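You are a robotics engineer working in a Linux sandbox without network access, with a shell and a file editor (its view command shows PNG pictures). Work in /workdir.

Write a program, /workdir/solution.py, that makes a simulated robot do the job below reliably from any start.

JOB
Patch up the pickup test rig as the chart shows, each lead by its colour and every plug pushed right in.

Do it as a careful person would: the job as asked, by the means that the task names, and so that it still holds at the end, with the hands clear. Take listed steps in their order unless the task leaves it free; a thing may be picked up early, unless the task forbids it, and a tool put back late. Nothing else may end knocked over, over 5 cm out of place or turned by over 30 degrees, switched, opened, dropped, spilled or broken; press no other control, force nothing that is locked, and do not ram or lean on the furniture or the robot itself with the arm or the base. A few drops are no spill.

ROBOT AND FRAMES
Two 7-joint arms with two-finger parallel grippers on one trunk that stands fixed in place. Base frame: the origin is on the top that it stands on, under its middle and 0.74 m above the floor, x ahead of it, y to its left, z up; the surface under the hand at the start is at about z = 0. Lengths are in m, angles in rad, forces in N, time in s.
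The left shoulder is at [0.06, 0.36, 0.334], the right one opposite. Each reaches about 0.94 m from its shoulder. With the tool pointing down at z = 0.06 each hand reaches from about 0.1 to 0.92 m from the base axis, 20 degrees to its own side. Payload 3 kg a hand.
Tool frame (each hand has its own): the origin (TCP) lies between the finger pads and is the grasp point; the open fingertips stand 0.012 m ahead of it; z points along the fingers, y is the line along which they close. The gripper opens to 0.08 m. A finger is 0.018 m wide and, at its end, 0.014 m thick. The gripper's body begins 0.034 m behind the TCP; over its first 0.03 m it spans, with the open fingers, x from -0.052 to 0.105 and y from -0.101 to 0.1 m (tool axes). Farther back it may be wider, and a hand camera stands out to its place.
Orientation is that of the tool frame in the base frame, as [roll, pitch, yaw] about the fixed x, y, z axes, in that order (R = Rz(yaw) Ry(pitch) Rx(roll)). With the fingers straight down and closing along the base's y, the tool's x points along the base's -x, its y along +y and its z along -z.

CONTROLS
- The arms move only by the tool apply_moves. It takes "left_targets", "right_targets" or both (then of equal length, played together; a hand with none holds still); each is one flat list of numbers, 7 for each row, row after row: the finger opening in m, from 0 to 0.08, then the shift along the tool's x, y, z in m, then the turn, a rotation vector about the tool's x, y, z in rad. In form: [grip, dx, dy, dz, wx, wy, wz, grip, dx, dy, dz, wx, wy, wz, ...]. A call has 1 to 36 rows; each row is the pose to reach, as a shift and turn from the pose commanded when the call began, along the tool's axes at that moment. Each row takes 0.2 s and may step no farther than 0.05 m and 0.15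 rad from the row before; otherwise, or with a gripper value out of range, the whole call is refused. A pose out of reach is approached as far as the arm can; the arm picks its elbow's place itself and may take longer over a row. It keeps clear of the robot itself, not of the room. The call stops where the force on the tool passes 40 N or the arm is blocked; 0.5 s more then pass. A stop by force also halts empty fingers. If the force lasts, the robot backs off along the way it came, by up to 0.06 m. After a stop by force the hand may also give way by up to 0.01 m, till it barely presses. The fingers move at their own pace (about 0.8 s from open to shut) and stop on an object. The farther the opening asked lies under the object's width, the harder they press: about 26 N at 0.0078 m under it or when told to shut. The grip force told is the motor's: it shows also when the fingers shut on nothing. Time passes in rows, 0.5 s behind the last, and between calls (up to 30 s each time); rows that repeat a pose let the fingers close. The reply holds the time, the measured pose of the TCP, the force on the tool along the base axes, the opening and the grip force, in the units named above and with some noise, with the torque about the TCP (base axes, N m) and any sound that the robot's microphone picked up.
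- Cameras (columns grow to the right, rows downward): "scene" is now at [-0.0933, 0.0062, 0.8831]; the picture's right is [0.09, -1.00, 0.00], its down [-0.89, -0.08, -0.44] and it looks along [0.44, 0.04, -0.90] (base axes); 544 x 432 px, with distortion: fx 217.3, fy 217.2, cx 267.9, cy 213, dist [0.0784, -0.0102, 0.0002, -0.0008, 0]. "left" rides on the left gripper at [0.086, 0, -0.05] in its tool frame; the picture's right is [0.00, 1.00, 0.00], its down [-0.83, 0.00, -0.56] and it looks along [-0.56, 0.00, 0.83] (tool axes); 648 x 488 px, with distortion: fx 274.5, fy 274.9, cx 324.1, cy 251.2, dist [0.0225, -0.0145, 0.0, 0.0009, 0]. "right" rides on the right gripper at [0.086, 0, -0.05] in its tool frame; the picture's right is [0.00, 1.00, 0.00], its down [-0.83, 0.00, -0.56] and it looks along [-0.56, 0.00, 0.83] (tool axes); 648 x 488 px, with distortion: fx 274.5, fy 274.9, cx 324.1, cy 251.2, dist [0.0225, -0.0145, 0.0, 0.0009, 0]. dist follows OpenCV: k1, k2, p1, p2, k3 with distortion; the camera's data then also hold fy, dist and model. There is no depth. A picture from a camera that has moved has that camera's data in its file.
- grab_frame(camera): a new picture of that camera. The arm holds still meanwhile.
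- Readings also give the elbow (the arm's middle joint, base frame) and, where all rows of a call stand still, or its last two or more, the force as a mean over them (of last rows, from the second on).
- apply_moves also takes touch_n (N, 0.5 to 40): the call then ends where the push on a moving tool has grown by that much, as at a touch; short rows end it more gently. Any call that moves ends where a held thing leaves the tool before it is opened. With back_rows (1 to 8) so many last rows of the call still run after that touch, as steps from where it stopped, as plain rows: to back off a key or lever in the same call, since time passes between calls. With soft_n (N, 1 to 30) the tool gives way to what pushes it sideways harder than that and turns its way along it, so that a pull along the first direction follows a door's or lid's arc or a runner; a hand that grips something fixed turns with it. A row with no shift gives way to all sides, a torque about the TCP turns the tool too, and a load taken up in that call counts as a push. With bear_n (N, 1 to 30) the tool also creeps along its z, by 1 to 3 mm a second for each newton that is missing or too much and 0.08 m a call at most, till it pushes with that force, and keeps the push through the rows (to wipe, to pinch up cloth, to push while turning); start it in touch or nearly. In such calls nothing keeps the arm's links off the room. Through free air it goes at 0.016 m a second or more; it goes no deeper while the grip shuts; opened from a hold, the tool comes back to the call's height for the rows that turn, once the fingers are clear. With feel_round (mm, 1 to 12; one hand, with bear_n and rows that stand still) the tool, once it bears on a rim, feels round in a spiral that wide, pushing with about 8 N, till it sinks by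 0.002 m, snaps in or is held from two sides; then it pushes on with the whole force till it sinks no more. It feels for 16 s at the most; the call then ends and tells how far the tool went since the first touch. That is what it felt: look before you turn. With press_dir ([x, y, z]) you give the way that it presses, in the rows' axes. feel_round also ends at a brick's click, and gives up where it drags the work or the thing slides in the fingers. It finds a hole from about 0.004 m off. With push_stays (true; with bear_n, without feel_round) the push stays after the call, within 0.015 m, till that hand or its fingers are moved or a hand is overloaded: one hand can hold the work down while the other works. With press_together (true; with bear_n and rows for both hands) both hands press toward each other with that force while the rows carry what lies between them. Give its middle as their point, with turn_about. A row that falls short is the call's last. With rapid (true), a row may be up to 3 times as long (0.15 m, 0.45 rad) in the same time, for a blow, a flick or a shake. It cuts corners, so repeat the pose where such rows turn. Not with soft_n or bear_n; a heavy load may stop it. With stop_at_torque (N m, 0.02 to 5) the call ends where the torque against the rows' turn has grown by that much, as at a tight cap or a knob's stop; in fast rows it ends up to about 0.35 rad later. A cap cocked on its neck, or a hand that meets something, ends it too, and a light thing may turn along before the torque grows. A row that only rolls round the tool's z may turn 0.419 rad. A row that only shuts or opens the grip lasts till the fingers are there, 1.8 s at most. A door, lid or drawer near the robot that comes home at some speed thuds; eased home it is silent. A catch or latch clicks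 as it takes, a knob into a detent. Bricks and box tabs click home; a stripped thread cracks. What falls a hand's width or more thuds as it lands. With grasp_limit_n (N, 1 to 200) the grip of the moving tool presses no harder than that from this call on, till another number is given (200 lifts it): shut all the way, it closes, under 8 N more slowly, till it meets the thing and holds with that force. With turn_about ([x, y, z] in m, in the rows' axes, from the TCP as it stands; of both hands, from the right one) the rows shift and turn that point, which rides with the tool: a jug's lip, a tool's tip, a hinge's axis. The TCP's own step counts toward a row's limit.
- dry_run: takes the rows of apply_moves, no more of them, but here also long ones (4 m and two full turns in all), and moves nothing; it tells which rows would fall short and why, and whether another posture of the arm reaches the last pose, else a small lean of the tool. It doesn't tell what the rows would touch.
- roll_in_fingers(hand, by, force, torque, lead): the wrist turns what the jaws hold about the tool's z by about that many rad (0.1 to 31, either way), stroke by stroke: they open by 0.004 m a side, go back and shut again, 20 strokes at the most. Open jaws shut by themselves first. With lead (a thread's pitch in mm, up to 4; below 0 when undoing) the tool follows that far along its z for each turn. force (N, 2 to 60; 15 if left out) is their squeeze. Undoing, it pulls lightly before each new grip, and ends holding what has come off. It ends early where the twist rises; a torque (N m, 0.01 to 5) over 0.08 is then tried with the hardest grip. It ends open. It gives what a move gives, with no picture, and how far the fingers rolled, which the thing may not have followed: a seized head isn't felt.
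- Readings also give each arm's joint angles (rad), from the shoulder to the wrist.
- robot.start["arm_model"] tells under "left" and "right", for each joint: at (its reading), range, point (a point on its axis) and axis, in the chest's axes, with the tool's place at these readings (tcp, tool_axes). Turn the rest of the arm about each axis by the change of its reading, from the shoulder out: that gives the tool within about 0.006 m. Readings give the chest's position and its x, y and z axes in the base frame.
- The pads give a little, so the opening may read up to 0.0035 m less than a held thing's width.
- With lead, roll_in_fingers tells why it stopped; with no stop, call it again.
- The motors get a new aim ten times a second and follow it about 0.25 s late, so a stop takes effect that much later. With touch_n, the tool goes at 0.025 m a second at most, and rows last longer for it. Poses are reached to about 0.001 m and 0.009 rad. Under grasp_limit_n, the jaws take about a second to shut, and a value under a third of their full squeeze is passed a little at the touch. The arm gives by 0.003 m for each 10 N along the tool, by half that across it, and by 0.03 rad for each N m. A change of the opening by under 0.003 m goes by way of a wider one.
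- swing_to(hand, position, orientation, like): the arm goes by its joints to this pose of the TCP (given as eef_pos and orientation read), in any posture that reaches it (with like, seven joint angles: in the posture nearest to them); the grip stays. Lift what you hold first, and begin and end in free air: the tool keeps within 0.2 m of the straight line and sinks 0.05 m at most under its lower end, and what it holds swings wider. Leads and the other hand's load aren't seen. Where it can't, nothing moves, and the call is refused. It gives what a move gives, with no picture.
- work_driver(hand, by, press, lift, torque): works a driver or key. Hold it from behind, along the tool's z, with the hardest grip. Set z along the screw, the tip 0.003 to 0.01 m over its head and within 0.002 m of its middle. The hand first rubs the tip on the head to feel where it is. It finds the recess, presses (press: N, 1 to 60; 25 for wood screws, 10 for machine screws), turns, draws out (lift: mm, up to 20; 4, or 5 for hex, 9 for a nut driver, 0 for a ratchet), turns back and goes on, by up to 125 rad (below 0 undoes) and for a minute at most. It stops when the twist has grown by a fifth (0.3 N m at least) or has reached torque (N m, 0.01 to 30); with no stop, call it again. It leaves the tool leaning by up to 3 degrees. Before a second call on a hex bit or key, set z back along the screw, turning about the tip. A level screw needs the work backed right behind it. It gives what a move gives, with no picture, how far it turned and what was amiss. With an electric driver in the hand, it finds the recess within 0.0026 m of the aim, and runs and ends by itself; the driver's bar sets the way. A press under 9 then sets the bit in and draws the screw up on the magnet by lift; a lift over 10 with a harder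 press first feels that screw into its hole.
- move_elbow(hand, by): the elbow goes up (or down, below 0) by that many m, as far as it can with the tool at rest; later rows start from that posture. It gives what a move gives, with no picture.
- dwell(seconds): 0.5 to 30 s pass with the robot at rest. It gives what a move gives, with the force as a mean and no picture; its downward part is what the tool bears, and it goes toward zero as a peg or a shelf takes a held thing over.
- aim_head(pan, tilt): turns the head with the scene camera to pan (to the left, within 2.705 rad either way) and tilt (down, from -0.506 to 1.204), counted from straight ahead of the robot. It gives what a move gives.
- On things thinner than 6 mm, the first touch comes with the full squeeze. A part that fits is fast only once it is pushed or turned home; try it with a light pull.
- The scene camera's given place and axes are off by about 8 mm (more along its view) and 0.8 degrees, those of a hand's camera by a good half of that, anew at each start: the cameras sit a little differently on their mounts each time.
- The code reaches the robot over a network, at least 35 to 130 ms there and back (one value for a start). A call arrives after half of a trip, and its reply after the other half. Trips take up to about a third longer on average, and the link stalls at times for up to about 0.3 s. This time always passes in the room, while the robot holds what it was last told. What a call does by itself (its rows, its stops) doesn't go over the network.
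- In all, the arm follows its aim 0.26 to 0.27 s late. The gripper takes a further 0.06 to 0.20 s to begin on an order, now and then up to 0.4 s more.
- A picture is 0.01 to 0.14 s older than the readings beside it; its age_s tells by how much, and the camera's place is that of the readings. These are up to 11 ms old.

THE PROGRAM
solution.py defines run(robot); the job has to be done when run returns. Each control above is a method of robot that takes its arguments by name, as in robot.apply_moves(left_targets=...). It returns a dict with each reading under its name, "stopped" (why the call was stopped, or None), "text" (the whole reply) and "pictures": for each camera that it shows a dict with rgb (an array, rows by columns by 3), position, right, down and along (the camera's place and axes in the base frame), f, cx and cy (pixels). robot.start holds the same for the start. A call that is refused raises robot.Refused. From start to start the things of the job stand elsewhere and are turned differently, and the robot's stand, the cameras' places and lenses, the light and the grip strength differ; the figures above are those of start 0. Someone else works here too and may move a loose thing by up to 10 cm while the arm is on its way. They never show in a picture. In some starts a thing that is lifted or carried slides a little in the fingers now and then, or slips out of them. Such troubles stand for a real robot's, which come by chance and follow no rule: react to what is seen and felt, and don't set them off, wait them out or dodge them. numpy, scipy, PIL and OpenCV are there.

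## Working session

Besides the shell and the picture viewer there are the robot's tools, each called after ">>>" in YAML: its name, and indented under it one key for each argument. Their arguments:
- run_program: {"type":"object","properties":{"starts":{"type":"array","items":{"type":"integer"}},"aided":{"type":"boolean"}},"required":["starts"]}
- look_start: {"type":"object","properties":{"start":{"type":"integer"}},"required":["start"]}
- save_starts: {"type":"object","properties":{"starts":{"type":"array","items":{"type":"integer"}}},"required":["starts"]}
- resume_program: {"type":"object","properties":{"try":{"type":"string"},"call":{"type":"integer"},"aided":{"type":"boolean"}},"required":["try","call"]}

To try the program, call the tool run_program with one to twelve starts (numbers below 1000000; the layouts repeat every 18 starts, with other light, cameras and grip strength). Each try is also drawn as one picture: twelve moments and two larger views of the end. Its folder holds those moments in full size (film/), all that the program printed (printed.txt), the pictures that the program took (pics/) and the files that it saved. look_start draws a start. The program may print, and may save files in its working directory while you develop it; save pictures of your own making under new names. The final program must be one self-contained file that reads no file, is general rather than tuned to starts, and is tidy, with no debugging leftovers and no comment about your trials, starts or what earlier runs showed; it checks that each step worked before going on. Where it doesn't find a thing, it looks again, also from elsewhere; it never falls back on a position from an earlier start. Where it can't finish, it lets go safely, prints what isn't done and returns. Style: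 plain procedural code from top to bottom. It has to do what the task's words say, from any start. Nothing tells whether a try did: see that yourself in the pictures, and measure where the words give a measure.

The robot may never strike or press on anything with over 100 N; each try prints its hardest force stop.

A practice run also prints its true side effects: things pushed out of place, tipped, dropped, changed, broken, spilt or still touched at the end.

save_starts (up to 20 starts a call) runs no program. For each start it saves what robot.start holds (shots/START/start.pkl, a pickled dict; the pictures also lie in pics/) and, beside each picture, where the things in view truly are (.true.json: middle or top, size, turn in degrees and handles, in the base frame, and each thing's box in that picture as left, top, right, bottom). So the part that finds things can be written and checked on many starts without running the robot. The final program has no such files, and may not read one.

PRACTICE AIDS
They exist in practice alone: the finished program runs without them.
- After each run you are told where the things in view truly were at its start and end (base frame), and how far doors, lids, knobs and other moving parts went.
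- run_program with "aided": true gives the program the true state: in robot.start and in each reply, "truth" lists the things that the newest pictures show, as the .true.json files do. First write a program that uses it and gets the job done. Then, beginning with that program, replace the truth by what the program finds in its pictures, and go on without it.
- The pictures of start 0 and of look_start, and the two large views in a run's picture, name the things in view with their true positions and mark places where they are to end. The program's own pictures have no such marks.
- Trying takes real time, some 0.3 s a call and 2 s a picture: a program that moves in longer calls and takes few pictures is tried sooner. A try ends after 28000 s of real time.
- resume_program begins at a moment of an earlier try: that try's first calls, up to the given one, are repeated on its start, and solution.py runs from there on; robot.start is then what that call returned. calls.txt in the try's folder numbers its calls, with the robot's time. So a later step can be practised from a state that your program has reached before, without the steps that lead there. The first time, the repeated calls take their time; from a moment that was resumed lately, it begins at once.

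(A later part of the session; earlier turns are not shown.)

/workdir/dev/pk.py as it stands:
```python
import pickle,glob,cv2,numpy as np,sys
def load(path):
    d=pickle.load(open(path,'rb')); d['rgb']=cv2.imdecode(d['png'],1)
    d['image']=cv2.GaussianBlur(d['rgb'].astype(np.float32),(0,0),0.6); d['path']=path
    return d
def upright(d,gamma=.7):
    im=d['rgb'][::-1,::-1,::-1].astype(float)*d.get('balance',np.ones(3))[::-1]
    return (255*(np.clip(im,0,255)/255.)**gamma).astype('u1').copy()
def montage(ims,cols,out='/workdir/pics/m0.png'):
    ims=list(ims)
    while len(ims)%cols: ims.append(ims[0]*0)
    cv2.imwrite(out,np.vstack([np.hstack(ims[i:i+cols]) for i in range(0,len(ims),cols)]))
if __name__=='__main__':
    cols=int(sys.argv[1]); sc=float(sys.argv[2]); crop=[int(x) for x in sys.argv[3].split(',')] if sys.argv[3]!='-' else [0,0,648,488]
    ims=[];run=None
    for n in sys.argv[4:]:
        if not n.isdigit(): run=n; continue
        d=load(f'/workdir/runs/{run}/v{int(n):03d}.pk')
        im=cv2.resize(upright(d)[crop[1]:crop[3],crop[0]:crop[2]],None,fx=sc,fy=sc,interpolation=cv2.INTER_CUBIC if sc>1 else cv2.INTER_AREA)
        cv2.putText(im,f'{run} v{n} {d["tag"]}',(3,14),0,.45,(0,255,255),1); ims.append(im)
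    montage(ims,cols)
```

>>> run_program:
  starts: [0,3,6,10,15,16]
  aided: true

```text
start 0: the program ran to its end; ended at 356 s after 248 calls; force stops 0; side effects: none; picture: runs/010_start0/film.png
truly, at the start (base frame, m): red patch lead middle [0.292, -0.101, 0.003]; red jack plug middle [0.406, -0.055, 0.007], turned 101.0 degrees; red jack plug middle [0.415, -0.1, 0.007], turned 101.0 degrees; blue patch lead middle [0.267, 0.181, 0.003]; blue jack plug middle [0.382, 0.226, 0.007], turned 101.0 degrees; blue jack plug middle [0.39, 0.18, 0.007], turned 101.0 degrees; green patch lead middle [0.18, -0.106, 0.004]; green jack plug middle [0.304, -0.095, 0.007], turned 82.0 degrees; green jack plug middle [0.296, -0.148, 0.007], turned 83.0 degrees; orange patch lead middle [0.258, 0.108, 0.003]; orange jack plug middle [0.382, 0.12, 0.007], turned 85.0 degrees; orange jack plug middle [0.378, 0.074, 0.007], turned 85.0 degrees; patch chart middle [0.686, 0.02, 0.133], turned -90.0 degrees
truly, at the end (base frame, m): red patch lead middle [0.378, 0.194, 0.023]; red jack plug middle [0.466, 0.106, 0.03], turned 90.0 degrees; blue patch lead middle [0.351, 0.129, 0.016]; blue jack plug middle [0.466, 0.062, 0.03], turned 90.0 degrees; green patch lead middle [0.347, -0.014, 0.016]; green jack plug middle [0.466, 0.018, 0.03], turned 90.0 degrees; green jack plug middle [0.466, -0.051, 0.03], turned 91.0 degrees; orange patch lead middle [0.347, -0.133, 0.015]; orange jack plug middle [0.466, -0.097, 0.03], turned 90.0 degrees; orange jack plug middle [0.466, -0.174, 0.03], turned 90.0 degrees; pickup leaflet middle [0.579, -0.61, 0.133], turned -90.0 degrees; patch chart middle [0.686, 0.02, 0.133], turned -90.0 degrees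; red scrap tray middle [0.33, -0.415, 0.014], turned -90.0 degrees; new copper coil middle [0.3, -0.785, 0.006], turned -82.0 degrees; pickup baseplate middle [0.38, -0.81, 0.009], turned -94.0 degrees; cream pickup cover middle [0.445, -0.82, 0.009], turned -87.0 degrees
Done: every plug is right in.

start 3: the program ran to its end; ended at 992 s after 689 calls; force stops 9, the hardest at 59 N; side effects: none; picture: runs/010_start3/film.png
truly, at the start (base frame, m): red patch lead middle [0.265, -0.026, 0.003]; red jack plug middle [0.383, 0.011, 0.007], turned 97.0 degrees; red jack plug middle [0.389, -0.034, 0.007], turned 97.0 degrees; blue patch lead middle [0.264, 0.177, 0.003]; blue jack plug middle [0.378, 0.225, 0.007], turned 102.0 degrees; blue jack plug middle [0.388, 0.18, 0.007], turned 102.0 degrees; green patch lead middle [0.287, -0.209, 0.003]; green jack plug middle [0.388, -0.138, 0.007], turned 114.0 degrees; green jack plug middle [0.407, -0.18, 0.007], turned 114.0 degrees; orange patch lead middle [0.254, 0.038, 0.003]; orange jack plug middle [0.362, 0.1, 0.007], turned 109.0 degrees; orange jack plug middle [0.377, 0.056, 0.007], turned 109.0 degrees; patch chart middle [0.686, 0.02, 0.133], turned -90.0 degrees; red scrap tray middle [0.33, -0.415, 0.014], turned -90.0 degrees
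truly, at the end (base frame, m): red patch lead middle [0.38, 0.167, 0.039]; red jack plug middle [0.466, 0.29, 0.03], turned 90.0 degrees; red jack plug middle [0.465, 0.106, 0.03], turned 90.0 degrees; blue patch lead middle [0.42, 0.096, 0.029]; blue jack plug middle [0.466, 0.062, 0.03], turned 90.0 degrees; blue jack plug middle [0.466, 0.2, 0.03], turned 91.0 degrees; green patch lead middle [0.354, -0.018, 0.016]; green jack plug middle [0.466, -0.051, 0.03], turned 90.0 degrees; green jack plug middle [0.466, 0.018, 0.03], turned 90.0 degrees; orange patch lead middle [0.259, -0.123, 0.005]; orange jack plug middle [0.378, -0.115, 0.007], turned 90.0 degrees; orange jack plug middle [0.376, -0.086, 0.007], turned 111.0 degrees; pickup leaflet middle [0.579, -0.61, 0.133], turned -90.0 degrees; red scrap tray middle [0.33, -0.415, 0.014], turned -90.0 degrees; new copper coil middle [0.3, -0.785, 0.006], turned -82.0 degrees; pickup baseplate middle [0.38, -0.81, 0.009], turned -94.0 degrees
Not done (too many tries went wrong): orange to tuner OUT, orange to amp INPUT, green to selector OUT, green to tuner IN

start 6: the program crashed; ended at 675 s after 484 calls; force stops 1, the hardest at 52 N; side effects: patch red is still touched; picture: runs/010_start6/film.png
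truly, at the start (base frame, m): red patch lead middle [0.207, -0.054, 0.005]; red jack plug middle [0.332, -0.083, 0.007], turned 68.0 degrees; red jack plug middle [0.288, -0.148, 0.007], turned 52.0 degrees; blue patch lead middle [0.214, 0.15, 0.003]; blue jack plug middle [0.336, 0.172, 0.007], turned 90.0 degrees; blue jack plug middle [0.336, 0.126, 0.007], turned 90.0 degrees; green patch lead middle [0.246, -0.317, 0.003]; green jack plug middle [0.344, -0.242, 0.007], turned 117.0 degrees; green jack plug middle [0.365, -0.283, 0.007], turned 117.0 degrees; orange patch lead middle [0.247, -0.014, 0.005]; orange jack plug middle [0.368, 0.027, 0.007], turned 100.0 degrees; orange jack plug middle [0.368, -0.031, 0.007], turned 96.0 degrees; patch chart middle [0.636, -0.03, 0.133], turned -90.0 degrees; pickup leaflet middle [0.529, -0.66, 0.133], turned -90.0 degrees; red scrap tray middle [0.28, -0.465, 0.014], turned -90.0 degrees
truly, at the end (base frame, m): red patch lead middle [0.272, 0.263, 0.058]; red jack plug middle [0.416, 0.24, 0.03], turned 90.0 degrees; red jack plug middle [0.328, 0.225, 0.025], turned 110.0 degrees; blue patch lead middle [0.367, 0.058, 0.021]; blue jack plug middle [0.416, 0.012, 0.03], turned -90.0 degrees; blue jack plug middle [0.41, 0.15, 0.03], turned 90.0 degrees; green patch lead middle [0.291, -0.025, 0.011]; green jack plug middle [0.399, -0.05, 0.006], turned 65.0 degrees; green jack plug middle [0.416, -0.032, 0.03], turned 90.0 degrees; orange patch lead middle [0.304, -0.193, 0.017]; orange jack plug middle [0.416, -0.224, 0.03], turned 90.0 degrees; orange jack plug middle [0.416, -0.147, 0.03], turned 90.0 degrees; pickup leaflet middle [0.529, -0.66, 0.133], turned -90.0 degrees; red scrap tray middle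 [0.28, -0.465, 0.014], turned -90.0 degrees; cream pickup cover middle [0.395, -0.87, 0.009], turned -87.0 degrees; new copper coil middle [0.25, -0.835, 0.006], turned -82.0 degrees
Traceback (most recent call last):
  File "solution.py", line 1169, in run
    _run(Spy(robot))
    ~~~~^^^^^^^^^^^^
  File "solution.py", line 1092, in run
    if not patch_all(job):
           ~~~~~~~~~^^^^^
  File "solution.py", line 1075, in patch_all
    patch_one(job)
    ~~~~~~~~~^^^^^
  File "solution.py", line 1033, in patch_one
    plugs, overviews = survey(job)
                       ~~~~~~^^^^^
  File "solution.py", line 1137, in g
    r = f(*a, **k); DBG['tag'] = old
  File "solution.py", line 978, in survey
    for colour, pose, score in spot_plugs(job, views[-1])]
                               ~~~~~~~~~~^^^^^^^^^^^^^^^^
  File "solution.py", line 1137, in g
    r = f(*a, **k); DBG['tag'] = old
  File "solution.py", line 499, in spot_plugs
    cv2.circle(seated, np.clip(project(view, centre), -99, 999).round().astype(int), round(radius), 0, -1)
    ~~~~~~~~~~^^^^^^^^^^^^^^^^^^^^^^^^^^^^^^^^^^^^^^^^^^^^^^^^^^^^^^^^^^^^^^^^^^^^^^^^^^^^^^^^^^^^^^^^^^^^
cv2.error: OpenCV(4.12.0) /io/opencv/modules/imgproc/src/drawing.cpp:1912: error: (-215:Assertion failed) radius >= 0 && thickness <= MAX_THICKNESS && 0 <= shift && shift <= XY_SHIFT in function 'circle'

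start 10: the program ran to its end; ended at 413 s after 276 calls; force stops 0; side effects: none; picture: runs/010_start10/film.png
truly, at the start (base frame, m): red patch lead middle [0.29, 0.286, 0.003]; red jack plug middle [0.407, 0.327, 0.007], turned 99.0 degrees; red jack plug middle [0.414, 0.282, 0.007], turned 99.0 degrees; blue patch lead middle [0.277, 0.553, 0.003]; blue jack plug middle [0.399, 0.573, 0.007], turned 89.0 degrees; blue jack plug middle [0.398, 0.527, 0.007], turned 89.0 degrees; green patch lead middle [0.279, 0.206, 0.003]; green jack plug middle [0.402, 0.193, 0.007], turned 73.0 degrees; green jack plug middle [0.389, 0.149, 0.007], turned 73.0 degrees; orange patch lead middle [0.284, 0.408, 0.003]; orange jack plug middle [0.39, 0.472, 0.007], turned 110.0 degrees; orange jack plug middle [0.406, 0.429, 0.007], turned 110.0 degrees; pickup leaflet middle [0.579, -0.26, 0.133], turned -90.0 degrees; patch chart middle [0.686, 0.37, 0.133], turned -90.0 degrees; red scrap tray middle [0.33, -0.065, 0.014], turned -90.0 degrees
truly, at the end (base frame, m): red jack plug middle [0.466, 0.456, 0.03], turned 91.0 degrees; blue patch lead middle [0.352, 0.475, 0.037]; blue jack plug middle [0.465, 0.412, 0.03], turned 90.0 degrees; green patch lead middle [0.355, 0.304, 0.018]; green jack plug middle [0.466, 0.368, 0.03], turned 90.0 degrees; green jack plug middle [0.466, 0.299, 0.03], turned 90.0 degrees; orange patch lead middle [0.356, 0.227, 0.017]; orange jack plug middle [0.466, 0.176, 0.03], turned 90.0 degrees; orange jack plug middle [0.466, 0.253, 0.03], turned 90.0 degrees; patch chart middle [0.686, 0.37, 0.133], turned -90.0 degrees; cream pickup cover middle [0.445, -0.47, 0.009], turned -87.0 degrees; pickup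 baseplate middle [0.38, -0.46, 0.009], turned -94.0 degrees; new copper coil middle [0.3, -0.435, 0.006], turned -82.0 degrees; red scrap tray middle [0.33, -0.065, 0.014], turned -90.0 degrees
Done: every plug is right in.

start 15: the program ran to its end; ended at 692 s after 449 calls; force stops 4, the hardest at 40 N; side effects: none; picture: runs/010_start15/film.png
truly, at the start (base frame, m): red patch lead middle [0.252, -0.032, 0.006]; red jack plug middle [0.373, -0.05, 0.007], turned 74.0 degrees; red jack plug middle [0.363, -0.084, 0.007], turned 75.0 degrees; blue patch lead middle [0.269, 0.196, 0.003]; blue jack plug middle [0.389, 0.224, 0.007], turned 92.0 degrees; blue jack plug middle [0.391, 0.178, 0.007], turned 92.0 degrees; green patch lead middle [0.282, -0.222, 0.003]; green jack plug middle [0.399, -0.182, 0.007], turned 98.0 degrees; green jack plug middle [0.406, -0.228, 0.007], turned 98.0 degrees; orange patch lead middle [0.277, 0.012, 0.003]; orange jack plug middle [0.374, 0.087, 0.007], turned 111.0 degrees; orange jack plug middle [0.398, 0.044, 0.007], turned 119.0 degrees; patch chart middle [0.686, 0.02, 0.133], turned -90.0 degrees
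truly, at the end (base frame, m): red patch lead middle [0.367, 0.199, 0.025]; red jack plug middle [0.466, 0.106, 0.03], turned 90.0 degrees; blue patch lead middle [0.369, 0.121, 0.019]; blue jack plug middle [0.466, 0.062, 0.03], turned 90.0 degrees; green patch lead middle [0.355, -0.008, 0.015]; green jack plug middle [0.466, -0.051, 0.03], turned 90.0 degrees; green jack plug middle [0.466, 0.018, 0.03], turned 90.0 degrees; orange patch lead middle [0.358, -0.148, 0.019]; orange jack plug middle [0.466, -0.097, 0.03], turned 90.0 degrees; orange jack plug middle [0.466, -0.174, 0.03], turned 90.0 degrees; pickup leaflet middle [0.579, -0.61, 0.133], turned -90.0 degrees; patch chart middle [0.686, 0.02, 0.133], turned -90.0 degrees; red scrap tray middle [0.33, -0.415, 0.014], turned -90.0 degrees; new copper coil middle [0.3, -0.785, 0.006], turned -82.0 degrees; pickup baseplate middle [0.38, -0.81, 0.009], turned -94.0 degrees; cream pickup cover middle [0.445, -0.82, 0.009], turned -87.0 degrees
Done: every plug is right in.

start 16: the program ran to its end; ended at 354 s after 243 calls; force stops 1, the hardest at 40 N; side effects: none; picture: runs/010_start16/film.png
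truly, at the start (base frame, m): red patch lead middle [0.238, -0.085, 0.005]; red jack plug middle [0.358, -0.109, 0.006], turned 70.0 degrees; red jack plug middle [0.346, -0.143, 0.007], turned 71.0 degrees; blue patch lead middle [0.266, 0.123, 0.003]; blue jack plug middle [0.39, 0.118, 0.007], turned 77.0 degrees; blue jack plug middle [0.379, 0.073, 0.007], turned 77.0 degrees; green patch lead middle [0.196, -0.196, 0.003]; green jack plug middle [0.318, -0.213, 0.007], turned 71.0 degrees; green jack plug middle [0.303, -0.257, 0.007], turned 71.0 degrees; orange patch lead middle [0.255, -0.038, 0.003]; orange jack plug middle [0.367, 0.016, 0.007], turned 104.0 degrees; orange jack plug middle [0.378, -0.025, 0.007], turned 105.0 degrees; patch chart middle [0.686, -0.08, 0.133], turned -90.0 degrees; red scrap tray middle [0.33, -0.515, 0.014], turned -90.0 degrees; pickup leaflet middle [0.579, -0.71, 0.133], turned -90.0 degrees
truly, at the end (base frame, m): red jack plug middle [0.466, 0.006, 0.03], turned 90.0 degrees; blue patch lead middle [0.35, 0.029, 0.016]; blue jack plug middle [0.466, -0.038, 0.03], turned 90.0 degrees; green patch lead middle [0.346, -0.114, 0.016]; green jack plug middle [0.466, -0.082, 0.03], turned 90.0 degrees; green jack plug middle [0.466, -0.151, 0.03], turned 91.0 degrees; orange patch lead middle [0.347, -0.234, 0.015]; orange jack plug middle [0.466, -0.197, 0.03], turned 90.0 degrees; orange jack plug middle [0.467, -0.274, 0.03], turned 90.0 degrees; patch chart middle [0.686, -0.08, 0.133], turned -90.0 degrees; red scrap tray middle [0.33, -0.515, 0.014], turned -90.0 degrees; pickup leaflet middle [0.579, -0.71, 0.133], turned -90.0 degrees; new copper coil middle [0.3, -0.885, 0.006], turned -82.0 degrees
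Done: every plug is right in.
```

```bash
cd /workdir; python dev/lg.py 010_start0 010_start3 010_start6 010_start10 010_start15 010_start16
```

```text
== 010_start0

#29 v010 red>0 (0.393 -0.057 y15) L0.33 g:0.0 h(4,-8,-6.3) T20s
#58 v015 sw green>4 (0.310 -0.103 y-38) g:0.0 h(4,-7,-6.6) T20s
#84 v020 green>5 (0.304 -0.135 y-75) g:0.0 h(4,-9,-7.1) T20s
#109 v025 sw orange>6 (0.367 0.121 y-8) L-0.26 g:0.0 h(3,-8,-6.1) T20s
#139 v030 orange>7 (0.346 -0.226 y-53) g:0.3 h(3,-9,-13.3) T20s
#163 v035 blue>3 (0.378 0.178 y7) g:0.0 T5@0.0134 h(3,-7,-6.8) T20s
#187 v040 blue>1 (0.357 0.194 y52) g:0.0 h(6,-8,-6.7) T20s
#211 v045 sw red>2 (0.414 0.346 y60) g:1.5 h(10,-7,-4.9) T20s s0:-0.25 s1:0.0 s2:0.5 s3:0.5 s4:0.5 s5:0.0 s6:-0.25 s7:0.0
Done: every plug is right in. t=353.9 calls=246
== 010_start3

#28 v010 red>0 (0.369 0.009 y7) L0.33 g:0.0 h(3,-7,-7.1) snap
#57 v015 sw orange>6 (0.363 0.053 y22) L-0.06 g:0.0 h(3,-6,-6.5) ENTER-F SET_DOWN
#83 v020 sw blue>1 (0.373 0.177 y15) L0.01 g:0.0 h(3,-8,-6.6) snap
#113 v025 red>2 (0.415 0.350 y60) g:1.5 T5@0.0134 h(9,-8,-6.6) T8 h(9,-7,-6.2) T20s
#148 v031 orange>6 (0.340 0.026 y37) L-0.06 g:0.0 h(5,-8,-7.1) ENTER-F SET_DOWN
#173 v036 sw orange>6 (0.342 -0.039 y52) L-0.06 g:0.0 T5@0.0133 h(4,-7,-7.6) ENTER-F T4@0.0261 SET_DOWN
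#199 v041 sw green>4 (0.394 -0.185 y30) L0.06 g:0.0 h(3,-7,-7.0) snap
#231 v046 sw green>5 (0.366 0.117 y22) g:0.3 h(4,-5,-1.6) snap
#258 v051 blue>3 (0.436 0.174 y-38) g:NONE T5@0.0196 STOP(stopped in row 4 (left hand): the force on the tool passed its limit a  ['stops ) STOP(stopped in row 3 (left hand): the force on the tool passed its limit a  ['stops ) T4@0.0344 SET_DOWN TUG
#279 v054 blue>3 (0.441 0.183 y-45) g:NONE T5@0.019 T5@0.0179 T5@0.0178 TUG
#300 v057 blue>3 (0.441 0.183 y-45) g:NONE STOP(stopped in row 7 (left hand): the force on the tool passed its limit a  ['stops ) POP T4@0.0171 SET_DOWN TUG SHORT s0:0.75 SHORT s1:None SHORT s1:None SHORT s2:-0.25 SHORT s4:None SHORT s4:None SHORT s5:None SHORT s5:None SHORT
#333 v068 SHORT,069 SHORT,070 blue>1 (0.390 0.317 y15) L0.01 SHORT SHORT g:2.4 SHORT SHORT SHORT SHORT SHORT h(-7,-6,-9.0) T20s
#364 v075 sw green>4 (0.462 0.014 y0) EXAM-NONE
#372 v078 green>4 (0.460 0.014 y0) EXAM-NONE
#379 v081 green>4 (0.460 -0.059 y0) L0.06 EXAM-NONE
#386 v084 green>4 (0.460 0.014 y0) EXAM-NONE
#393 v087,088 blue>3 (0.424 0.222 y-15) g:3.6 T5@0.0396 T5@0.0396 T5@0.04 PICK-NONE
#416 v092 green>4 (0.462 -0.060 y0) L0.06 EXAM-NONE
#423 v095,096,097 blue>3 (0.424 0.224 y-22) g:3.4 T5@0.0196 T5@0.0246 T5@0.0238 PICK-NONE
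#448 v101 sw green>4 (0.460 0.014 y0) EXAM-NONE
#456 v104,105,106 blue>3 (0.423 0.227 y0) g:3.6 T5@0.0398 T5@0.0388 T5@0.039 PICK-NONE
#481 v110,111,112 blue>3 (0.424 0.227 y-8) g:5.4 T5@0.039 T5@0.0388 T5@0.0393 PICK-NONE
#506 v116,117,118 blue>3 (0.423 0.228 y-8) g:5.9 PICK-NONE
#521 v122 sw,123,124 blue>3 (0.424 0.227 y-8) g:6.2 T5@0.0146 STOP(stopped in row 7 (left hand): the force on the tool passed its limit a  ['stops ) STOP(stopped in row 5 (left hand): the force on the tool passed its limit a  ['stops ) h(-5,4,5.0) ENTER-F STOP(stopped in row 4 (left hand): the force on the tool passed its limit a  ['stops ) T4@0.0558 STOP(stopped in row 1 (left hand): the force on the tool passed its limit a  ['stops ) SET_DOWN STOP(stopped in row 2 (left hand): the force on the tool passed its limit a  ['stops )
#548 v129 STOP(stopped in row 1 (left hand): the force on the tool passed its limit a  ['stops ),130,131 blue>3 (0.352 0.198 y30) g:0.0 h(6,-10,-5.7) T20s
#579 v136,137,138 orange>7 (0.370 -0.090 y7) g:NONE T5@0.0122 SET_DOWN TUG
#600 v141,142,143 orange>7 (0.366 -0.108 y7) g:NONE SET_DOWN TUG
#621 v146,147,148 orange>7 (0.363 -0.104 y15) g:NONE T5@0.0174 T5@0.0171 T5@0.0171 TUG
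#646 v151 sw,152,153 orange>7 (0.355 -0.098 y0) g:NONE SET_DOWN TUG
#668 v156,157,158 orange>7 (0.363 -0.107 y15) g:NONE SET_DOWN TUG
Not done (too many tries went wrong): orange to tuner OUT, orange to amp INPUT, green to selector OUT, green to tuner IN t=990.8 calls=688
== 010_start6
 sw
#31 v010 red>0 (0.319 -0.078 y-22) L0.33 g:0.0 SHORT SHORT h(4,-5,-5.6) T20s
#59 v015 sw,016 blue>1 (0.320 0.127 y0) L0.04 g:0.0 h(3,-6,-6.7) T20s
#89 v021,022 orange>6 (0.376 -0.040 y37) L-0.06 g:1.2 h(4,-9,-8.6) T20s
#119 v027 sw,028 orange>7 (0.289 -0.016 y60) g:0.3 h(2,-8,-15.1) T20s
#145 v033 sw,034 blue>3 (0.379 0.116 y-38) g:NONE T5@0.0176 T5@0.0124 STOP(stopped in row 3 (left hand): the force on the tool passed its limit a  ['stops ) T4@0.0386 SET_DOWN TUG THUD
#169 v037,038 sw blue>3 (0.145 0.005 y172) EXAM-NONE
#179 v041 sw,042 blue>3 (0.082 0.022 y-172) g:NONE T4@0.017 SET_DOWN TUG
#257 v045 sw,046 blue>3 (0.244 0.034 y-83) g:2.1 h(-8,-3,-14.0) T20s
#283 v051 sw,052 green>4 (0.353 -0.288 y30) L-0.14 SHORT g:0.0 h(4,-7,-6.5) T8 h(3,-8,-5.6) T20s
#320 v058 sw,059 green>5 (0.385 -0.036 y-30) g:3.8 PICK-NONE
#338 v063,064 sw,065 green>5 (0.385 -0.039 y-22) EXAM-NONE
#350 v068 sw,069,070 green>5 (0.385 -0.037 y-22) EXAM-NONE
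#362 v073,074,075 red>2 (0.382 0.247 y37) g:4.8 PICK-NONE
#381 v079,080,081 red>2 (0.380 0.247 y37) g:4.5 PICK-NONE
#400 v085,086 sw,087 green>5 (0.385 -0.039 y-22) g:6.0 PICK-NONE
#420 v091 sw,092 sw,093 red>2 (0.379 0.250 y37) g:NONE T5@0.0174 T5@0.0174 T5@0.0175 TUG
#454 v096 sw,097 sw,098 sw red>2 (0.382 0.250 y37) g:NONE SHORT SET_DOWN TUG SHORT SHORT
#483 v101
== 010_start10

#29 v010 sw red>0 (0.393 0.323 y7) L0.33 g:0.0 h(4,-7,-6.5) snap
#61 v015 sw orange>6 (0.393 0.424 y22) L-0.06 g:0.0 T5@0.0132 h(4,-7,-6.8) snap
#90 v020 sw blue>1 (0.384 0.527 y0) L0.01 g:0.0 PICK-NONE
#102 v024 blue>1 (0.385 0.572 y0) L0.01 g:0.0 h(4,-7,-6.7) T20s
#129 v029 sw red>2 (0.397 0.710 y67) g:1.5 h(8,-7,-6.7) T20s
#153 v034 blue>3 (0.336 0.407 y-53) g:0.3 h(6,-3,-7.0) T20s
#177 v039 sw green>5 (0.375 0.152 y-15) L-0.04 g:0.0 h(4,-8,-6.5) T20s
#206 v044 sw orange>7 (0.348 0.379 y60) g:3.8 T5@0.0184 T5@0.0182 h(10,-11,-12.4) T20s
#239 v049 sw green>4 (0.334 0.427 y60) g:0.3 h(6,-9,-13.6) T20s s0:0.25 s1:0.25 s2:0.5 s3:1.0 s4:0.5 s5:0.0 s6:0.0 s7:1.25
Done: every plug is right in. t=411.4 calls=274
== 010_start15

#33 v012 blue>1 (0.376 0.177 y0) L0.06 g:0.0 STOP(stopped in row 6 (left hand): the force on the tool passed its limit a  ['stops ) h(4,-7,-6.4) T20s
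#60 v017 red>0 (0.348 -0.081 y-15) L0.33 g:0.2 h(5,-9,-7.3) T20s
#89 v022 sw orange>6 (0.361 0.080 y22) L-0.06 g:0.0 h(5,-7,-6.8) T20s
#117 v027 red>2 (0.354 0.417 y52) g:0.0 h(4,-7,-6.8) T20s
#141 v032 sw orange>7 (0.412 -0.044 y60) g:1.8 h(10,-11,-14.0) T20s
#165 v037 green>4 (0.392 -0.230 y7) L-0.14 g:0.0 h(4,-7,-6.5) T20s
#195 v042 sw green>5 (0.417 -0.035 y-60) g:1.5 h(10,-8,-5.8) T20s
#219 v047 blue>3 (0.430 0.195 y-38) g:5.1 PICK-NONE
#234 v051 sw blue>3 (0.429 0.197 y-38) g:3.7 T5@0.0133 PICK-NONE
#250 v055,056 sw,057 blue>3 (0.429 0.194 y-30) g:6.3 T5@0.0132 PICK-NONE
#270 v061 sw,062,063 blue>3 (0.427 0.194 y-30) g:NONE T5@0.0175 T5@0.0169 T5@0.0176 TUG
#296 v066,067,068 blue>3 (0.430 0.194 y-30) g:7.5 STOP(stopped in row 6 (left hand): the force on the tool passed its limit a  ['stops ) PICK-NONE
#315 v072,073 sw,074 blue>3 (0.429 0.191 y-30) g:7.5 PICK-NONE
#331 v078 sw,079,080 blue>3 (0.429 0.192 y-30) g:NONE T5@0.0223 T5@0.0193 T5@0.0183 TUG
#357 v083,084,085 blue>3 (0.433 0.195 y-38) g:5.8 STOP(stopped in row 6 (left hand): the force on the tool passed its limit a  ['stops ) PICK-NONE
#376 v089,090 sw,091 sw STOP(stopped in row 6 (left hand): the force on the tool passed its limit a  ['stops ) SET_DOWN TUG,092 sw blue>3 (0.192 0.102 y165) g:1.0 h(3,-8,-6.8) T20s s0:0.0 s1:1.75 s2:0.75 s3:0.0 s4:1.0 s5:0.5 s6:0.75 s7:1.25
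Done: every plug is right in. t=689.4 calls=447
== 010_start16

#30 v010 red>0 (0.331 -0.139 y-15) L0.33 g:0.2 h(4,-8,-7.0) T20s
#58 v015 sw green>4 (0.306 -0.209 y-22) g:0.0 h(4,-7,-6.2) T20s
#82 v020 green>5 (0.307 -0.245 y-75) g:0.0 h(4,-8,-7.0) T20s
#107 v025 orange>6 (0.352 0.012 y15) L-0.26 g:0.0 T5@0.0134 SHORT h(3,-5,-3.2) T20s
#136 v030 orange>7 (0.361 -0.322 y-53) g:0.3 STOP(stopped in row 6 (left hand): the force on the tool passed its limit a  ['stops ) h(3,-8,-14.0) snap
#159 v035 sw blue>3 (0.364 0.076 y-15) g:0.0 h(4,-8,-6.5) T20s
#183 v040 blue>1 (0.363 0.087 y52) g:0.0 T5@0.0134 h(5,-9,-6.8) T20s
#207 v045 red>2 (0.369 0.310 y45) g:0.0 T5@0.0135 h(4,-8,-2.3) T20s s0:0.25 s1:0.75 s2:0.0 s3:0.25 s4:1.0 s5:0.25 s6:0.0 SHORT s7:-0.25
Done: every plug is right in. t=352.8 calls=241 SHORT
```

```bash
cd /workdir && python dev/pk.py 4 0.8 60,110,560,440 010_start3 15 20 25 31 36 41 46 51 010_start6 15 21 27 33 37 45 51 58 010_start15 17 22 27 32 37 42 47 92
```

```text
(no output)
```

View /workdir/pics/m0.png

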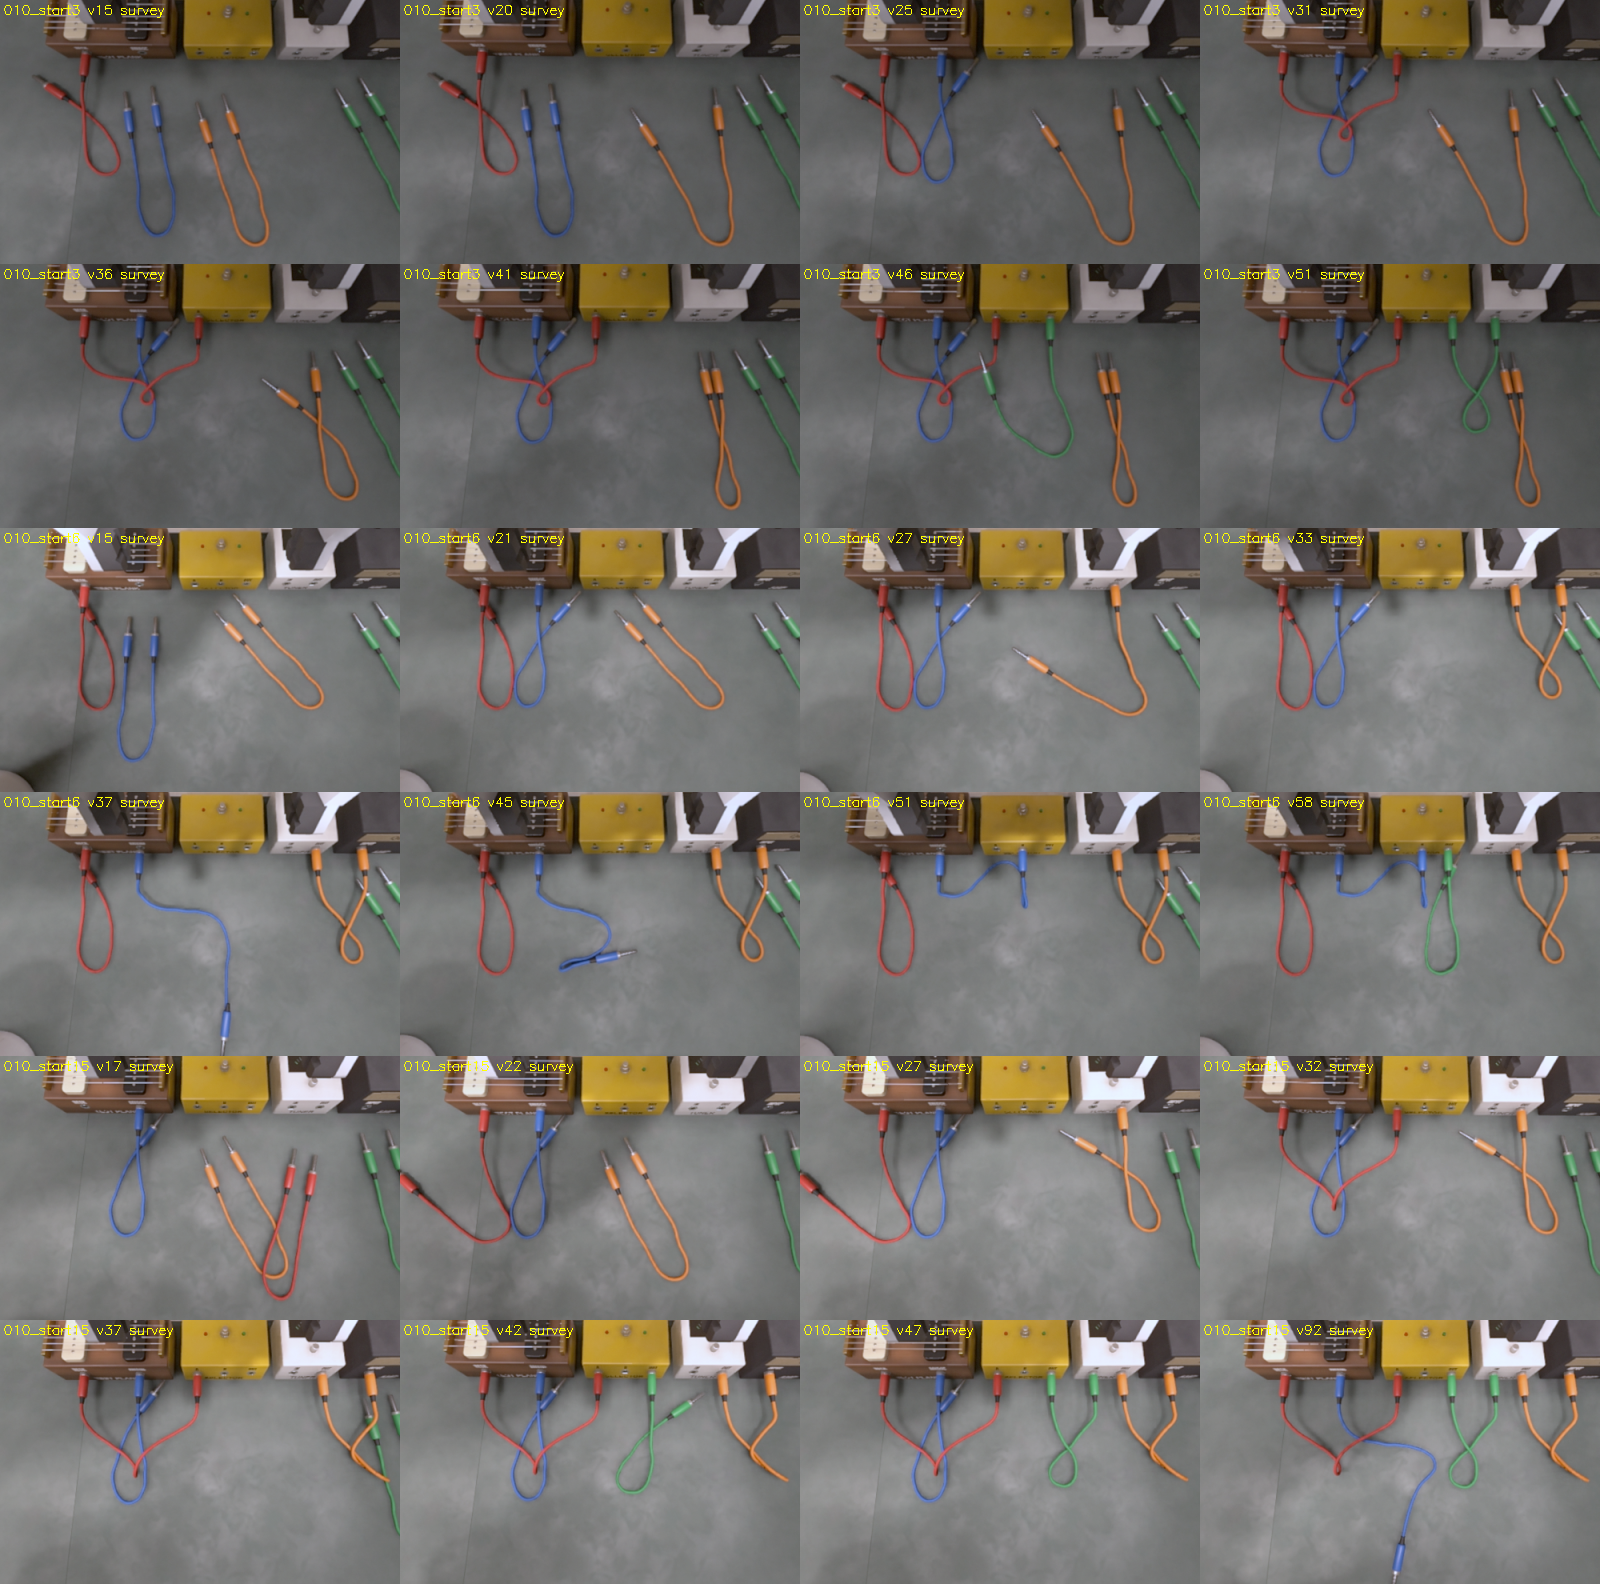

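```bash
cd /workdir && show(){ awk -v a=$2 -v b=$3 '/^    #/{n=substr($1,2)+0} n>=a&&n<=b' runs/$1/log.txt | cut -c1-250; }; echo S15; show 010_start15 38 46; echo S16; show 010_start16 141 151; echo S3; show 010_start3 262 278;  show 010_start3 304 326
```

```text
S15
    #40 47.3 l n7 [0.3722, 0.177, 0.0623] F [0.1, 0.5, 0.1] g 0.0291 q [ 0.4  0.2 -0.   2.8 -0.8  0.1  1.2]    
    view v015 pick
    #42 48.8 l n2 [0.3727, 0.1766, 0.0425] F [0.3, 0.2, 0.4] g 0.0291 q [ 0.5  0.3 -0.2  2.8 -1.   0.   1.4]    
    #43 50.9 l n6 [0.3715, 0.1772, 0.0133] F [-0.6, -0.3, 0.1] g 0.0291 q [ 0.8  0.4 -0.4  2.7 -1.1 -0.1  1.5] 5 stopped in row 6 (left hand): the force on the tool passed its limit a  ['stops so far:1, the hardest at 40 N']
    #44 52.2 l n1 [0.3717, 0.1772, 0.0132] F [-0.1, 0.1, 0.4] g 0.012 q [ 0.8  0.4 -0.4  2.7 -1.1 -0.1  1.5]    ['stops so far:1, the hardest at 40 N']
pick (0.0044 0.0000 -0.0067 y0 p-6.8) [0.4s]
    #45 53.8 l n5 [0.3717, 0.1773, 0.0849] F [0.4, -1.5, 0.2] g 0.012 q [ 0.2  0.1  0.2  2.9 -0.5  0.1  0.9]    ['stops so far:1, the hardest at 40 N']
    #46 57.9 l n17 [0.3749, 0.1244, 0.4102] F [0.1, 0.3, 0.3] g 0.012 q [ 0.4 -0.5  0.2  2.4  0.1  1.3  0.5]    ['stops so far:1, the hardest at 40 N']
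S16
    #143 212.7 l n11 [0.3554, -0.3172, 0.0641] F [-0.5, -0.3, 0.0] g 0.0285 q [ 1.4  0.9 -0.2  1.6  0.1  0.5  0.3]    
    view v033 pick
    #145 214.1 l n2 [0.356, -0.3166, 0.0442] F [0.2, -0.5, -1.0] g 0.0285 q [ 1.4  0.9 -0.2  1.6  0.1  0.5  0.3]    
    #146 216.2 l n6 [0.3563, -0.316, 0.0145] F [-0.4, -0.5, -0.6] g 0.0285 q [ 1.3  1.  -0.2  1.5  0.1  0.4  0.3] 5 stopped in row 6 (left hand): the force on the tool passed its limit a  ['stops so far:1, the hardest at 40 N']
    #147 217.6 l n1 [0.3562, -0.3161, 0.0144] F [0.0, 0.0, -0.7] g 0.0121 q [ 1.3  1.  -0.2  1.5  0.1  0.4  0.3]    ['stops so far:1, the hardest at 40 N']
pick (0.0039 0.0000 -0.0094 y0 p-13.5) [0.3s]
    #148 219.2 l n4 [0.3562, -0.3163, 0.0843] F [0.3, -0.8, -0.6] g 0.0121 q [ 1.3  0.9 -0.2  1.5  0.1  0.7  0.3]    ['stops so far:1, the hardest at 40 N']
    #149 221.2 l n7 [0.355, -0.2742, 0.0847] F [-0.2, -0.5, -0.2] g 0.0121 q [ 1.4  0.8 -0.3  1.6  0.3  0.8  1. ]    ['stops so far:1, the hardest at 40 N']
carry True [0.0s]
    #150 222.9 l n5 [0.3547, -0.2739, 0.0848] F [-0.6, -0.6, 0.5] g 0.0121 q [ 1.2  0.9 -0.2  1.4  0.4  1.1  0.8]    ['stops so far:1, the hardest at 40 N']
    view v034 measure_hold
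measure_hold (0.0027 0.0005 -0.0081 y-0 p-14.0) [0.4s]
S3
    #262 387.5 l n4 [0.5056, 0.2125, 0.1181] F [-0.4, -0.6, 0.3] g 0.0799 q [ 0.4  0.3 -0.1  2.2  0.1  1.   0.2]    
    view v053 examine
fit_plug (0.4365 0.1747 0.0067 y-36 p0.0) [0.74 0.77] centre [0.4475 0.1668 0.0067] true [([0.448, 0.166, 0.007], -36.0, 90), ([0.466, 0.2, 0.03], 0.0, 90)] [0.2s]
examine [0.97, 1.02] [1.2s]
plan_grasps ['34.2'] [1.2s]
reachable_grasp None [0.0s]
free_spot (-0.11, np.float64(0.30000000000000054)) [0.3s]
    #265 392.8 l n6 [0.3937, 0.2039, 0.1156] F [0.1, 0.3, 0.2] g 0.0182 q [ 0.4 -0.   0.   2.8 -0.   0.4 -0.1]    
    #266 394.2 l n4 [0.3945, 0.2019, 0.0449] F [0.2, 0.1, -0.1] g 0.0182 q [ 0.4  0.2  0.   2.8 -0.   0.1 -0.1]    
    #267 396.3 l n7 [0.3959, 0.2024, 0.0196] F [1.0, -0.5, 3.1] g 0.018 q [ 0.4  0.3  0.   2.8 -0.   0.1 -0.1] 5 stopped in row 7 (left hand): TOUCHes on the row's line, as far along   
    #268 397.6 l n1 [0.3953, 0.2034, 0.0189] F [1.3, 0.2, 1.9] g 0.0416 q [ 0.4  0.3  0.   2.8 -0.   0.  -0.1]    
    #269 398.4 l n1 [0.3959, 0.2034, 0.0259] F [-0.5, 0.1, -0.2] g 0.042 q [ 0.4  0.3  0.   2.8 -0.   0.1 -0.1]    
    #270 399.4 l n1 [0.3958, 0.2034, 0.0258] F [0.3, -0.1, -1.0] g 0.018 q [ 0.4  0.3  0.   2.8 -0.   0.1 -0.1]    
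    #271 401.0 l n4 [0.3974, 0.2025, 0.0127] F [-0.5, 0.4, 0.6] g 0.0178 q [ 0.4  0.4  0.   2.7 -0.   0.  -0.1] 5 stopped in row 4 (left hand): the force on the tool passed its limit a  ['stops so far:1, the hardest at 40 N']
    #272 402.1 l n1 [0.3974, 0.2024, 0.0127] F [0.8, -0.4, 1.4] g 0.0043 q [ 0.4  0.4  0.   2.7 -0.   0.  -0.1]    ['stops so far:1, the hardest at 40 N']
    #273 402.9 l n1 [0.3966, 0.202, 0.0394] F [5.4, 0.6, -12.9] g 0.0043 q [ 0.4  0.3  0.   2.8 -0.   0.1 -0.1]    ['stops so far:1, the hardest at 40 N']
    #274 404.9 l n9 [0.3959, 0.2153, 0.0355] F [9.5, -11.0, -10.7] g 0.0042 q [ 0.4  0.3  0.   2.8  0.   0.1 -0. ]  stopped in row 3 (left hand): the force on the tool passed its limit a  ['stops so far:2, the hardest at 46 N']
    #275 405.9 l n22 [0.3969, 0.2148, 0.0344] F [6.1, -4.3, -6.6] g 0.0043 q [ 0.4  0.3 -0.   2.8  0.   0.1 -0. ] 4 stopped in row 2 (left hand): TOUCHes on the row's line, as far along   ['stops so far:2, the hardest at 46 N']
    #276 407.7 l n1 [0.3957, 0.216, 0.036] F [0.4, -0.2, 0.4] g 0.0244 q [ 0.4  0.3 -0.   2.8  0.   0.1 -0. ]    ['stops so far:2, the hardest at 46 N']
    #277 408.7 l n2 [0.3948, 0.2148, 0.0672] F [0.0, -0.2, 0.1] g 0.0244 q [ 0.4  0.1 -0.   2.8  0.   0.2 -0. ]    ['stops so far:2, the hardest at 46 N']
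    #278 409.8 l n2 [0.3936, 0.2145, 0.1219] F [0.7, -0.3, -0.5] g 0.0244 q [ 0.4 -0.1 -0.   2.8  0.   0.4 -0. ]    ['stops so far:2, the hardest at 46 N']
set_down None [0.1s]
tug None [1.3s]
    #304 448.8 l n4 [0.5117, 0.2158, 0.1157] F [-0.1, 0.0, -0.2] g 0.08 q [0.3 0.3 0.  2.2 0.1 1.  0.2]    ['stops so far:2, the hardest at 46 N']
    view v059 examine
fit_plug (0.4418 0.1831 0.0067 y-48 p0.1) [0.74 0.64] centre [0.4508 0.1731 0.0067] true [([0.451, 0.172, 0.007], -48.0, 90), ([0.466, 0.2, 0.03], 0.0, 91)] [0.2s]
examine [0.98, 0.88] [1.3s]
plan_grasps ['29.1'] [1.4s]
reachable_grasp None [0.0s]
free_spot (-0.11, np.float64(0.28500000000000053)) [0.2s]
    #307 454.5 l n5 [0.3258, 0.2178, 0.1119] F [-0.8, -0.5, -0.2] g 0.0175 q [ 0.4 -0.2  0.1  3.   0.1  0.3  0.1]    ['stops so far:2, the hardest at 46 N']
    #308 455.9 l n4 [0.3247, 0.2164, 0.0414] F [-0.7, 0.0, 0.3] g 0.0175 q [ 0.4  0.2 -0.   3.  -0.2  0.   0.3]    ['stops so far:2, the hardest at 46 N']
    #309 458.0 l n7 [0.3271, 0.2167, 0.013] F [0.9, 1.0, -0.2] g 0.0175 q [ 0.5  0.3 -0.1  2.9 -0.2 -0.1  0.3] 5 stopped in row 7 (left hand): the force on the tool passed its limit a  ['stops so far:3, the hardest at 46 N']
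    #310 459.3 l n1 [0.3271, 0.2167, 0.0125] F [-0.5, 0.2, 4.1] g 0.0039 q [ 0.5  0.3 -0.1  2.9 -0.2 -0.1  0.3]    ['stops so far:3, the hardest at 46 N']
    #311 460.1 l n1 [0.3252, 0.216, 0.0433] F [-0.9, -0.1, -0.7] g 0.0039 q [ 0.4  0.2  0.   3.  -0.2  0.   0.3]    ['stops so far:3, the hardest at 46 N']
    #312 464.1 l n7 [0.2619, 0.2852, 0.0433] F [0.5, -0.1, 0.0] g 0.0039 q [ 1.6  0.2 -0.8  3.   1.7  0.1 -0.4]   pop ['stops so far:3, the hardest at 46 N']
    #313 466.3 l n7 [0.2629, 0.286, 0.0171] F [-1.6, -1.6, 3.2] g 0.0039 q [ 1.6  0.4 -0.8  2.9  1.9  0.3 -0.6] 4 stopped in row 7 (left hand): TOUCHes on the row's line, as far along   ['stops so far:3, the hardest at 46 N']
    #314 467.3 l n1 [0.2642, 0.2852, 0.017] F [0.6, -2.4, 4.0] g 0.0231 q [ 1.6  0.4 -0.8  2.9  1.9  0.3 -0.5]    ['stops so far:3, the hardest at 46 N']
    #315 468.1 l n1 [0.2629, 0.2847, 0.045] F [0.2, -0.1, 0.1] g 0.024 q [ 1.6  0.2 -0.8  3.   1.7  0.1 -0.4]    ['stops so far:3, the hardest at 46 N']
    #316 471.9 l n2 [0.2652, 0.2861, 0.1175] F [-0.4, 0.2, 0.5] g 0.024 q [-1.2  0.3  1.7  2.8  2.4 -0.5 -1.4]    ['stops so far:3, the hardest at 46 N']
set_down None [0.1s]
tug None [1.6s]
    #317 473.3 l n8 [0.334, 0.278, 0.1231] F [0.0, 0.1, 0.0] g 0.08 q [-0.6  0.3  0.9  2.5  2.9 -0.6 -2.3]    ['left hand out of reach, approached as far as the arm can:row 3 (row 3: joint 5, 6 at its end (1 is at the shoulder); short by 0.036 m and 
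    view v060 check_seats
seat_gap 0 0.75 [0.3s]
    #319 474.5 l n6 [0.3374, 0.2757, 0.123] F [0.4, -0.6, 0.5] g 0.08 q [-0.5  0.3  0.9  2.5  2.8 -0.6 -2.2]    ['left hand out of reach, approached as far as the arm can:row 1 (row 1: joint 5, 6 at its end (1 is at the shoulder); short by 0.039 m an
    view v061 check_seats
seat_gap 1 None [0.2s]
    #321 475.7 l n6 [0.3398, 0.2742, 0.1231] F [-0.2, 0.6, 0.0] g 0.08 q [-0.5  0.3  0.9  2.5  2.8 -0.6 -2.2]    ['left hand out of reach, approached as far as the arm can:row 1 (row 1: joint 5, 6 at its end (1 is at the shoulder); short by 0.033 m a
    view v062 check_seats
seat_gap 1 None [0.1s]
    #323 476.7 l n8 [0.3442, 0.2661, 0.1236] F [-0.1, 0.4, -0.2] g 0.08 q [-0.5  0.3  0.9  2.5  2.8 -0.6 -2.2]    ['left hand out of reach, approached as far as the arm can:row 1 (row 1: joint 5, 6 at its end (1 is at the shoulder); short by 0.028 m 
    view v063 check_seats
seat_gap 2 -0.25 [0.3s]
    #325 477.9 l n9 [0.3493, 0.256, 0.1252] F [0.3, 0.6, -0.1] g 0.08 q [-0.5  0.3  0.8  2.4  2.9 -0.6 -2.2]    ['left hand out of reach, approached as far as the arm can:row 1 (row 1: joint 5, 6 at its end (1 is at the shoulder); short by 0.032 m an
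    view v064 check_seats
seat_gap 4 None [0.2s]
```

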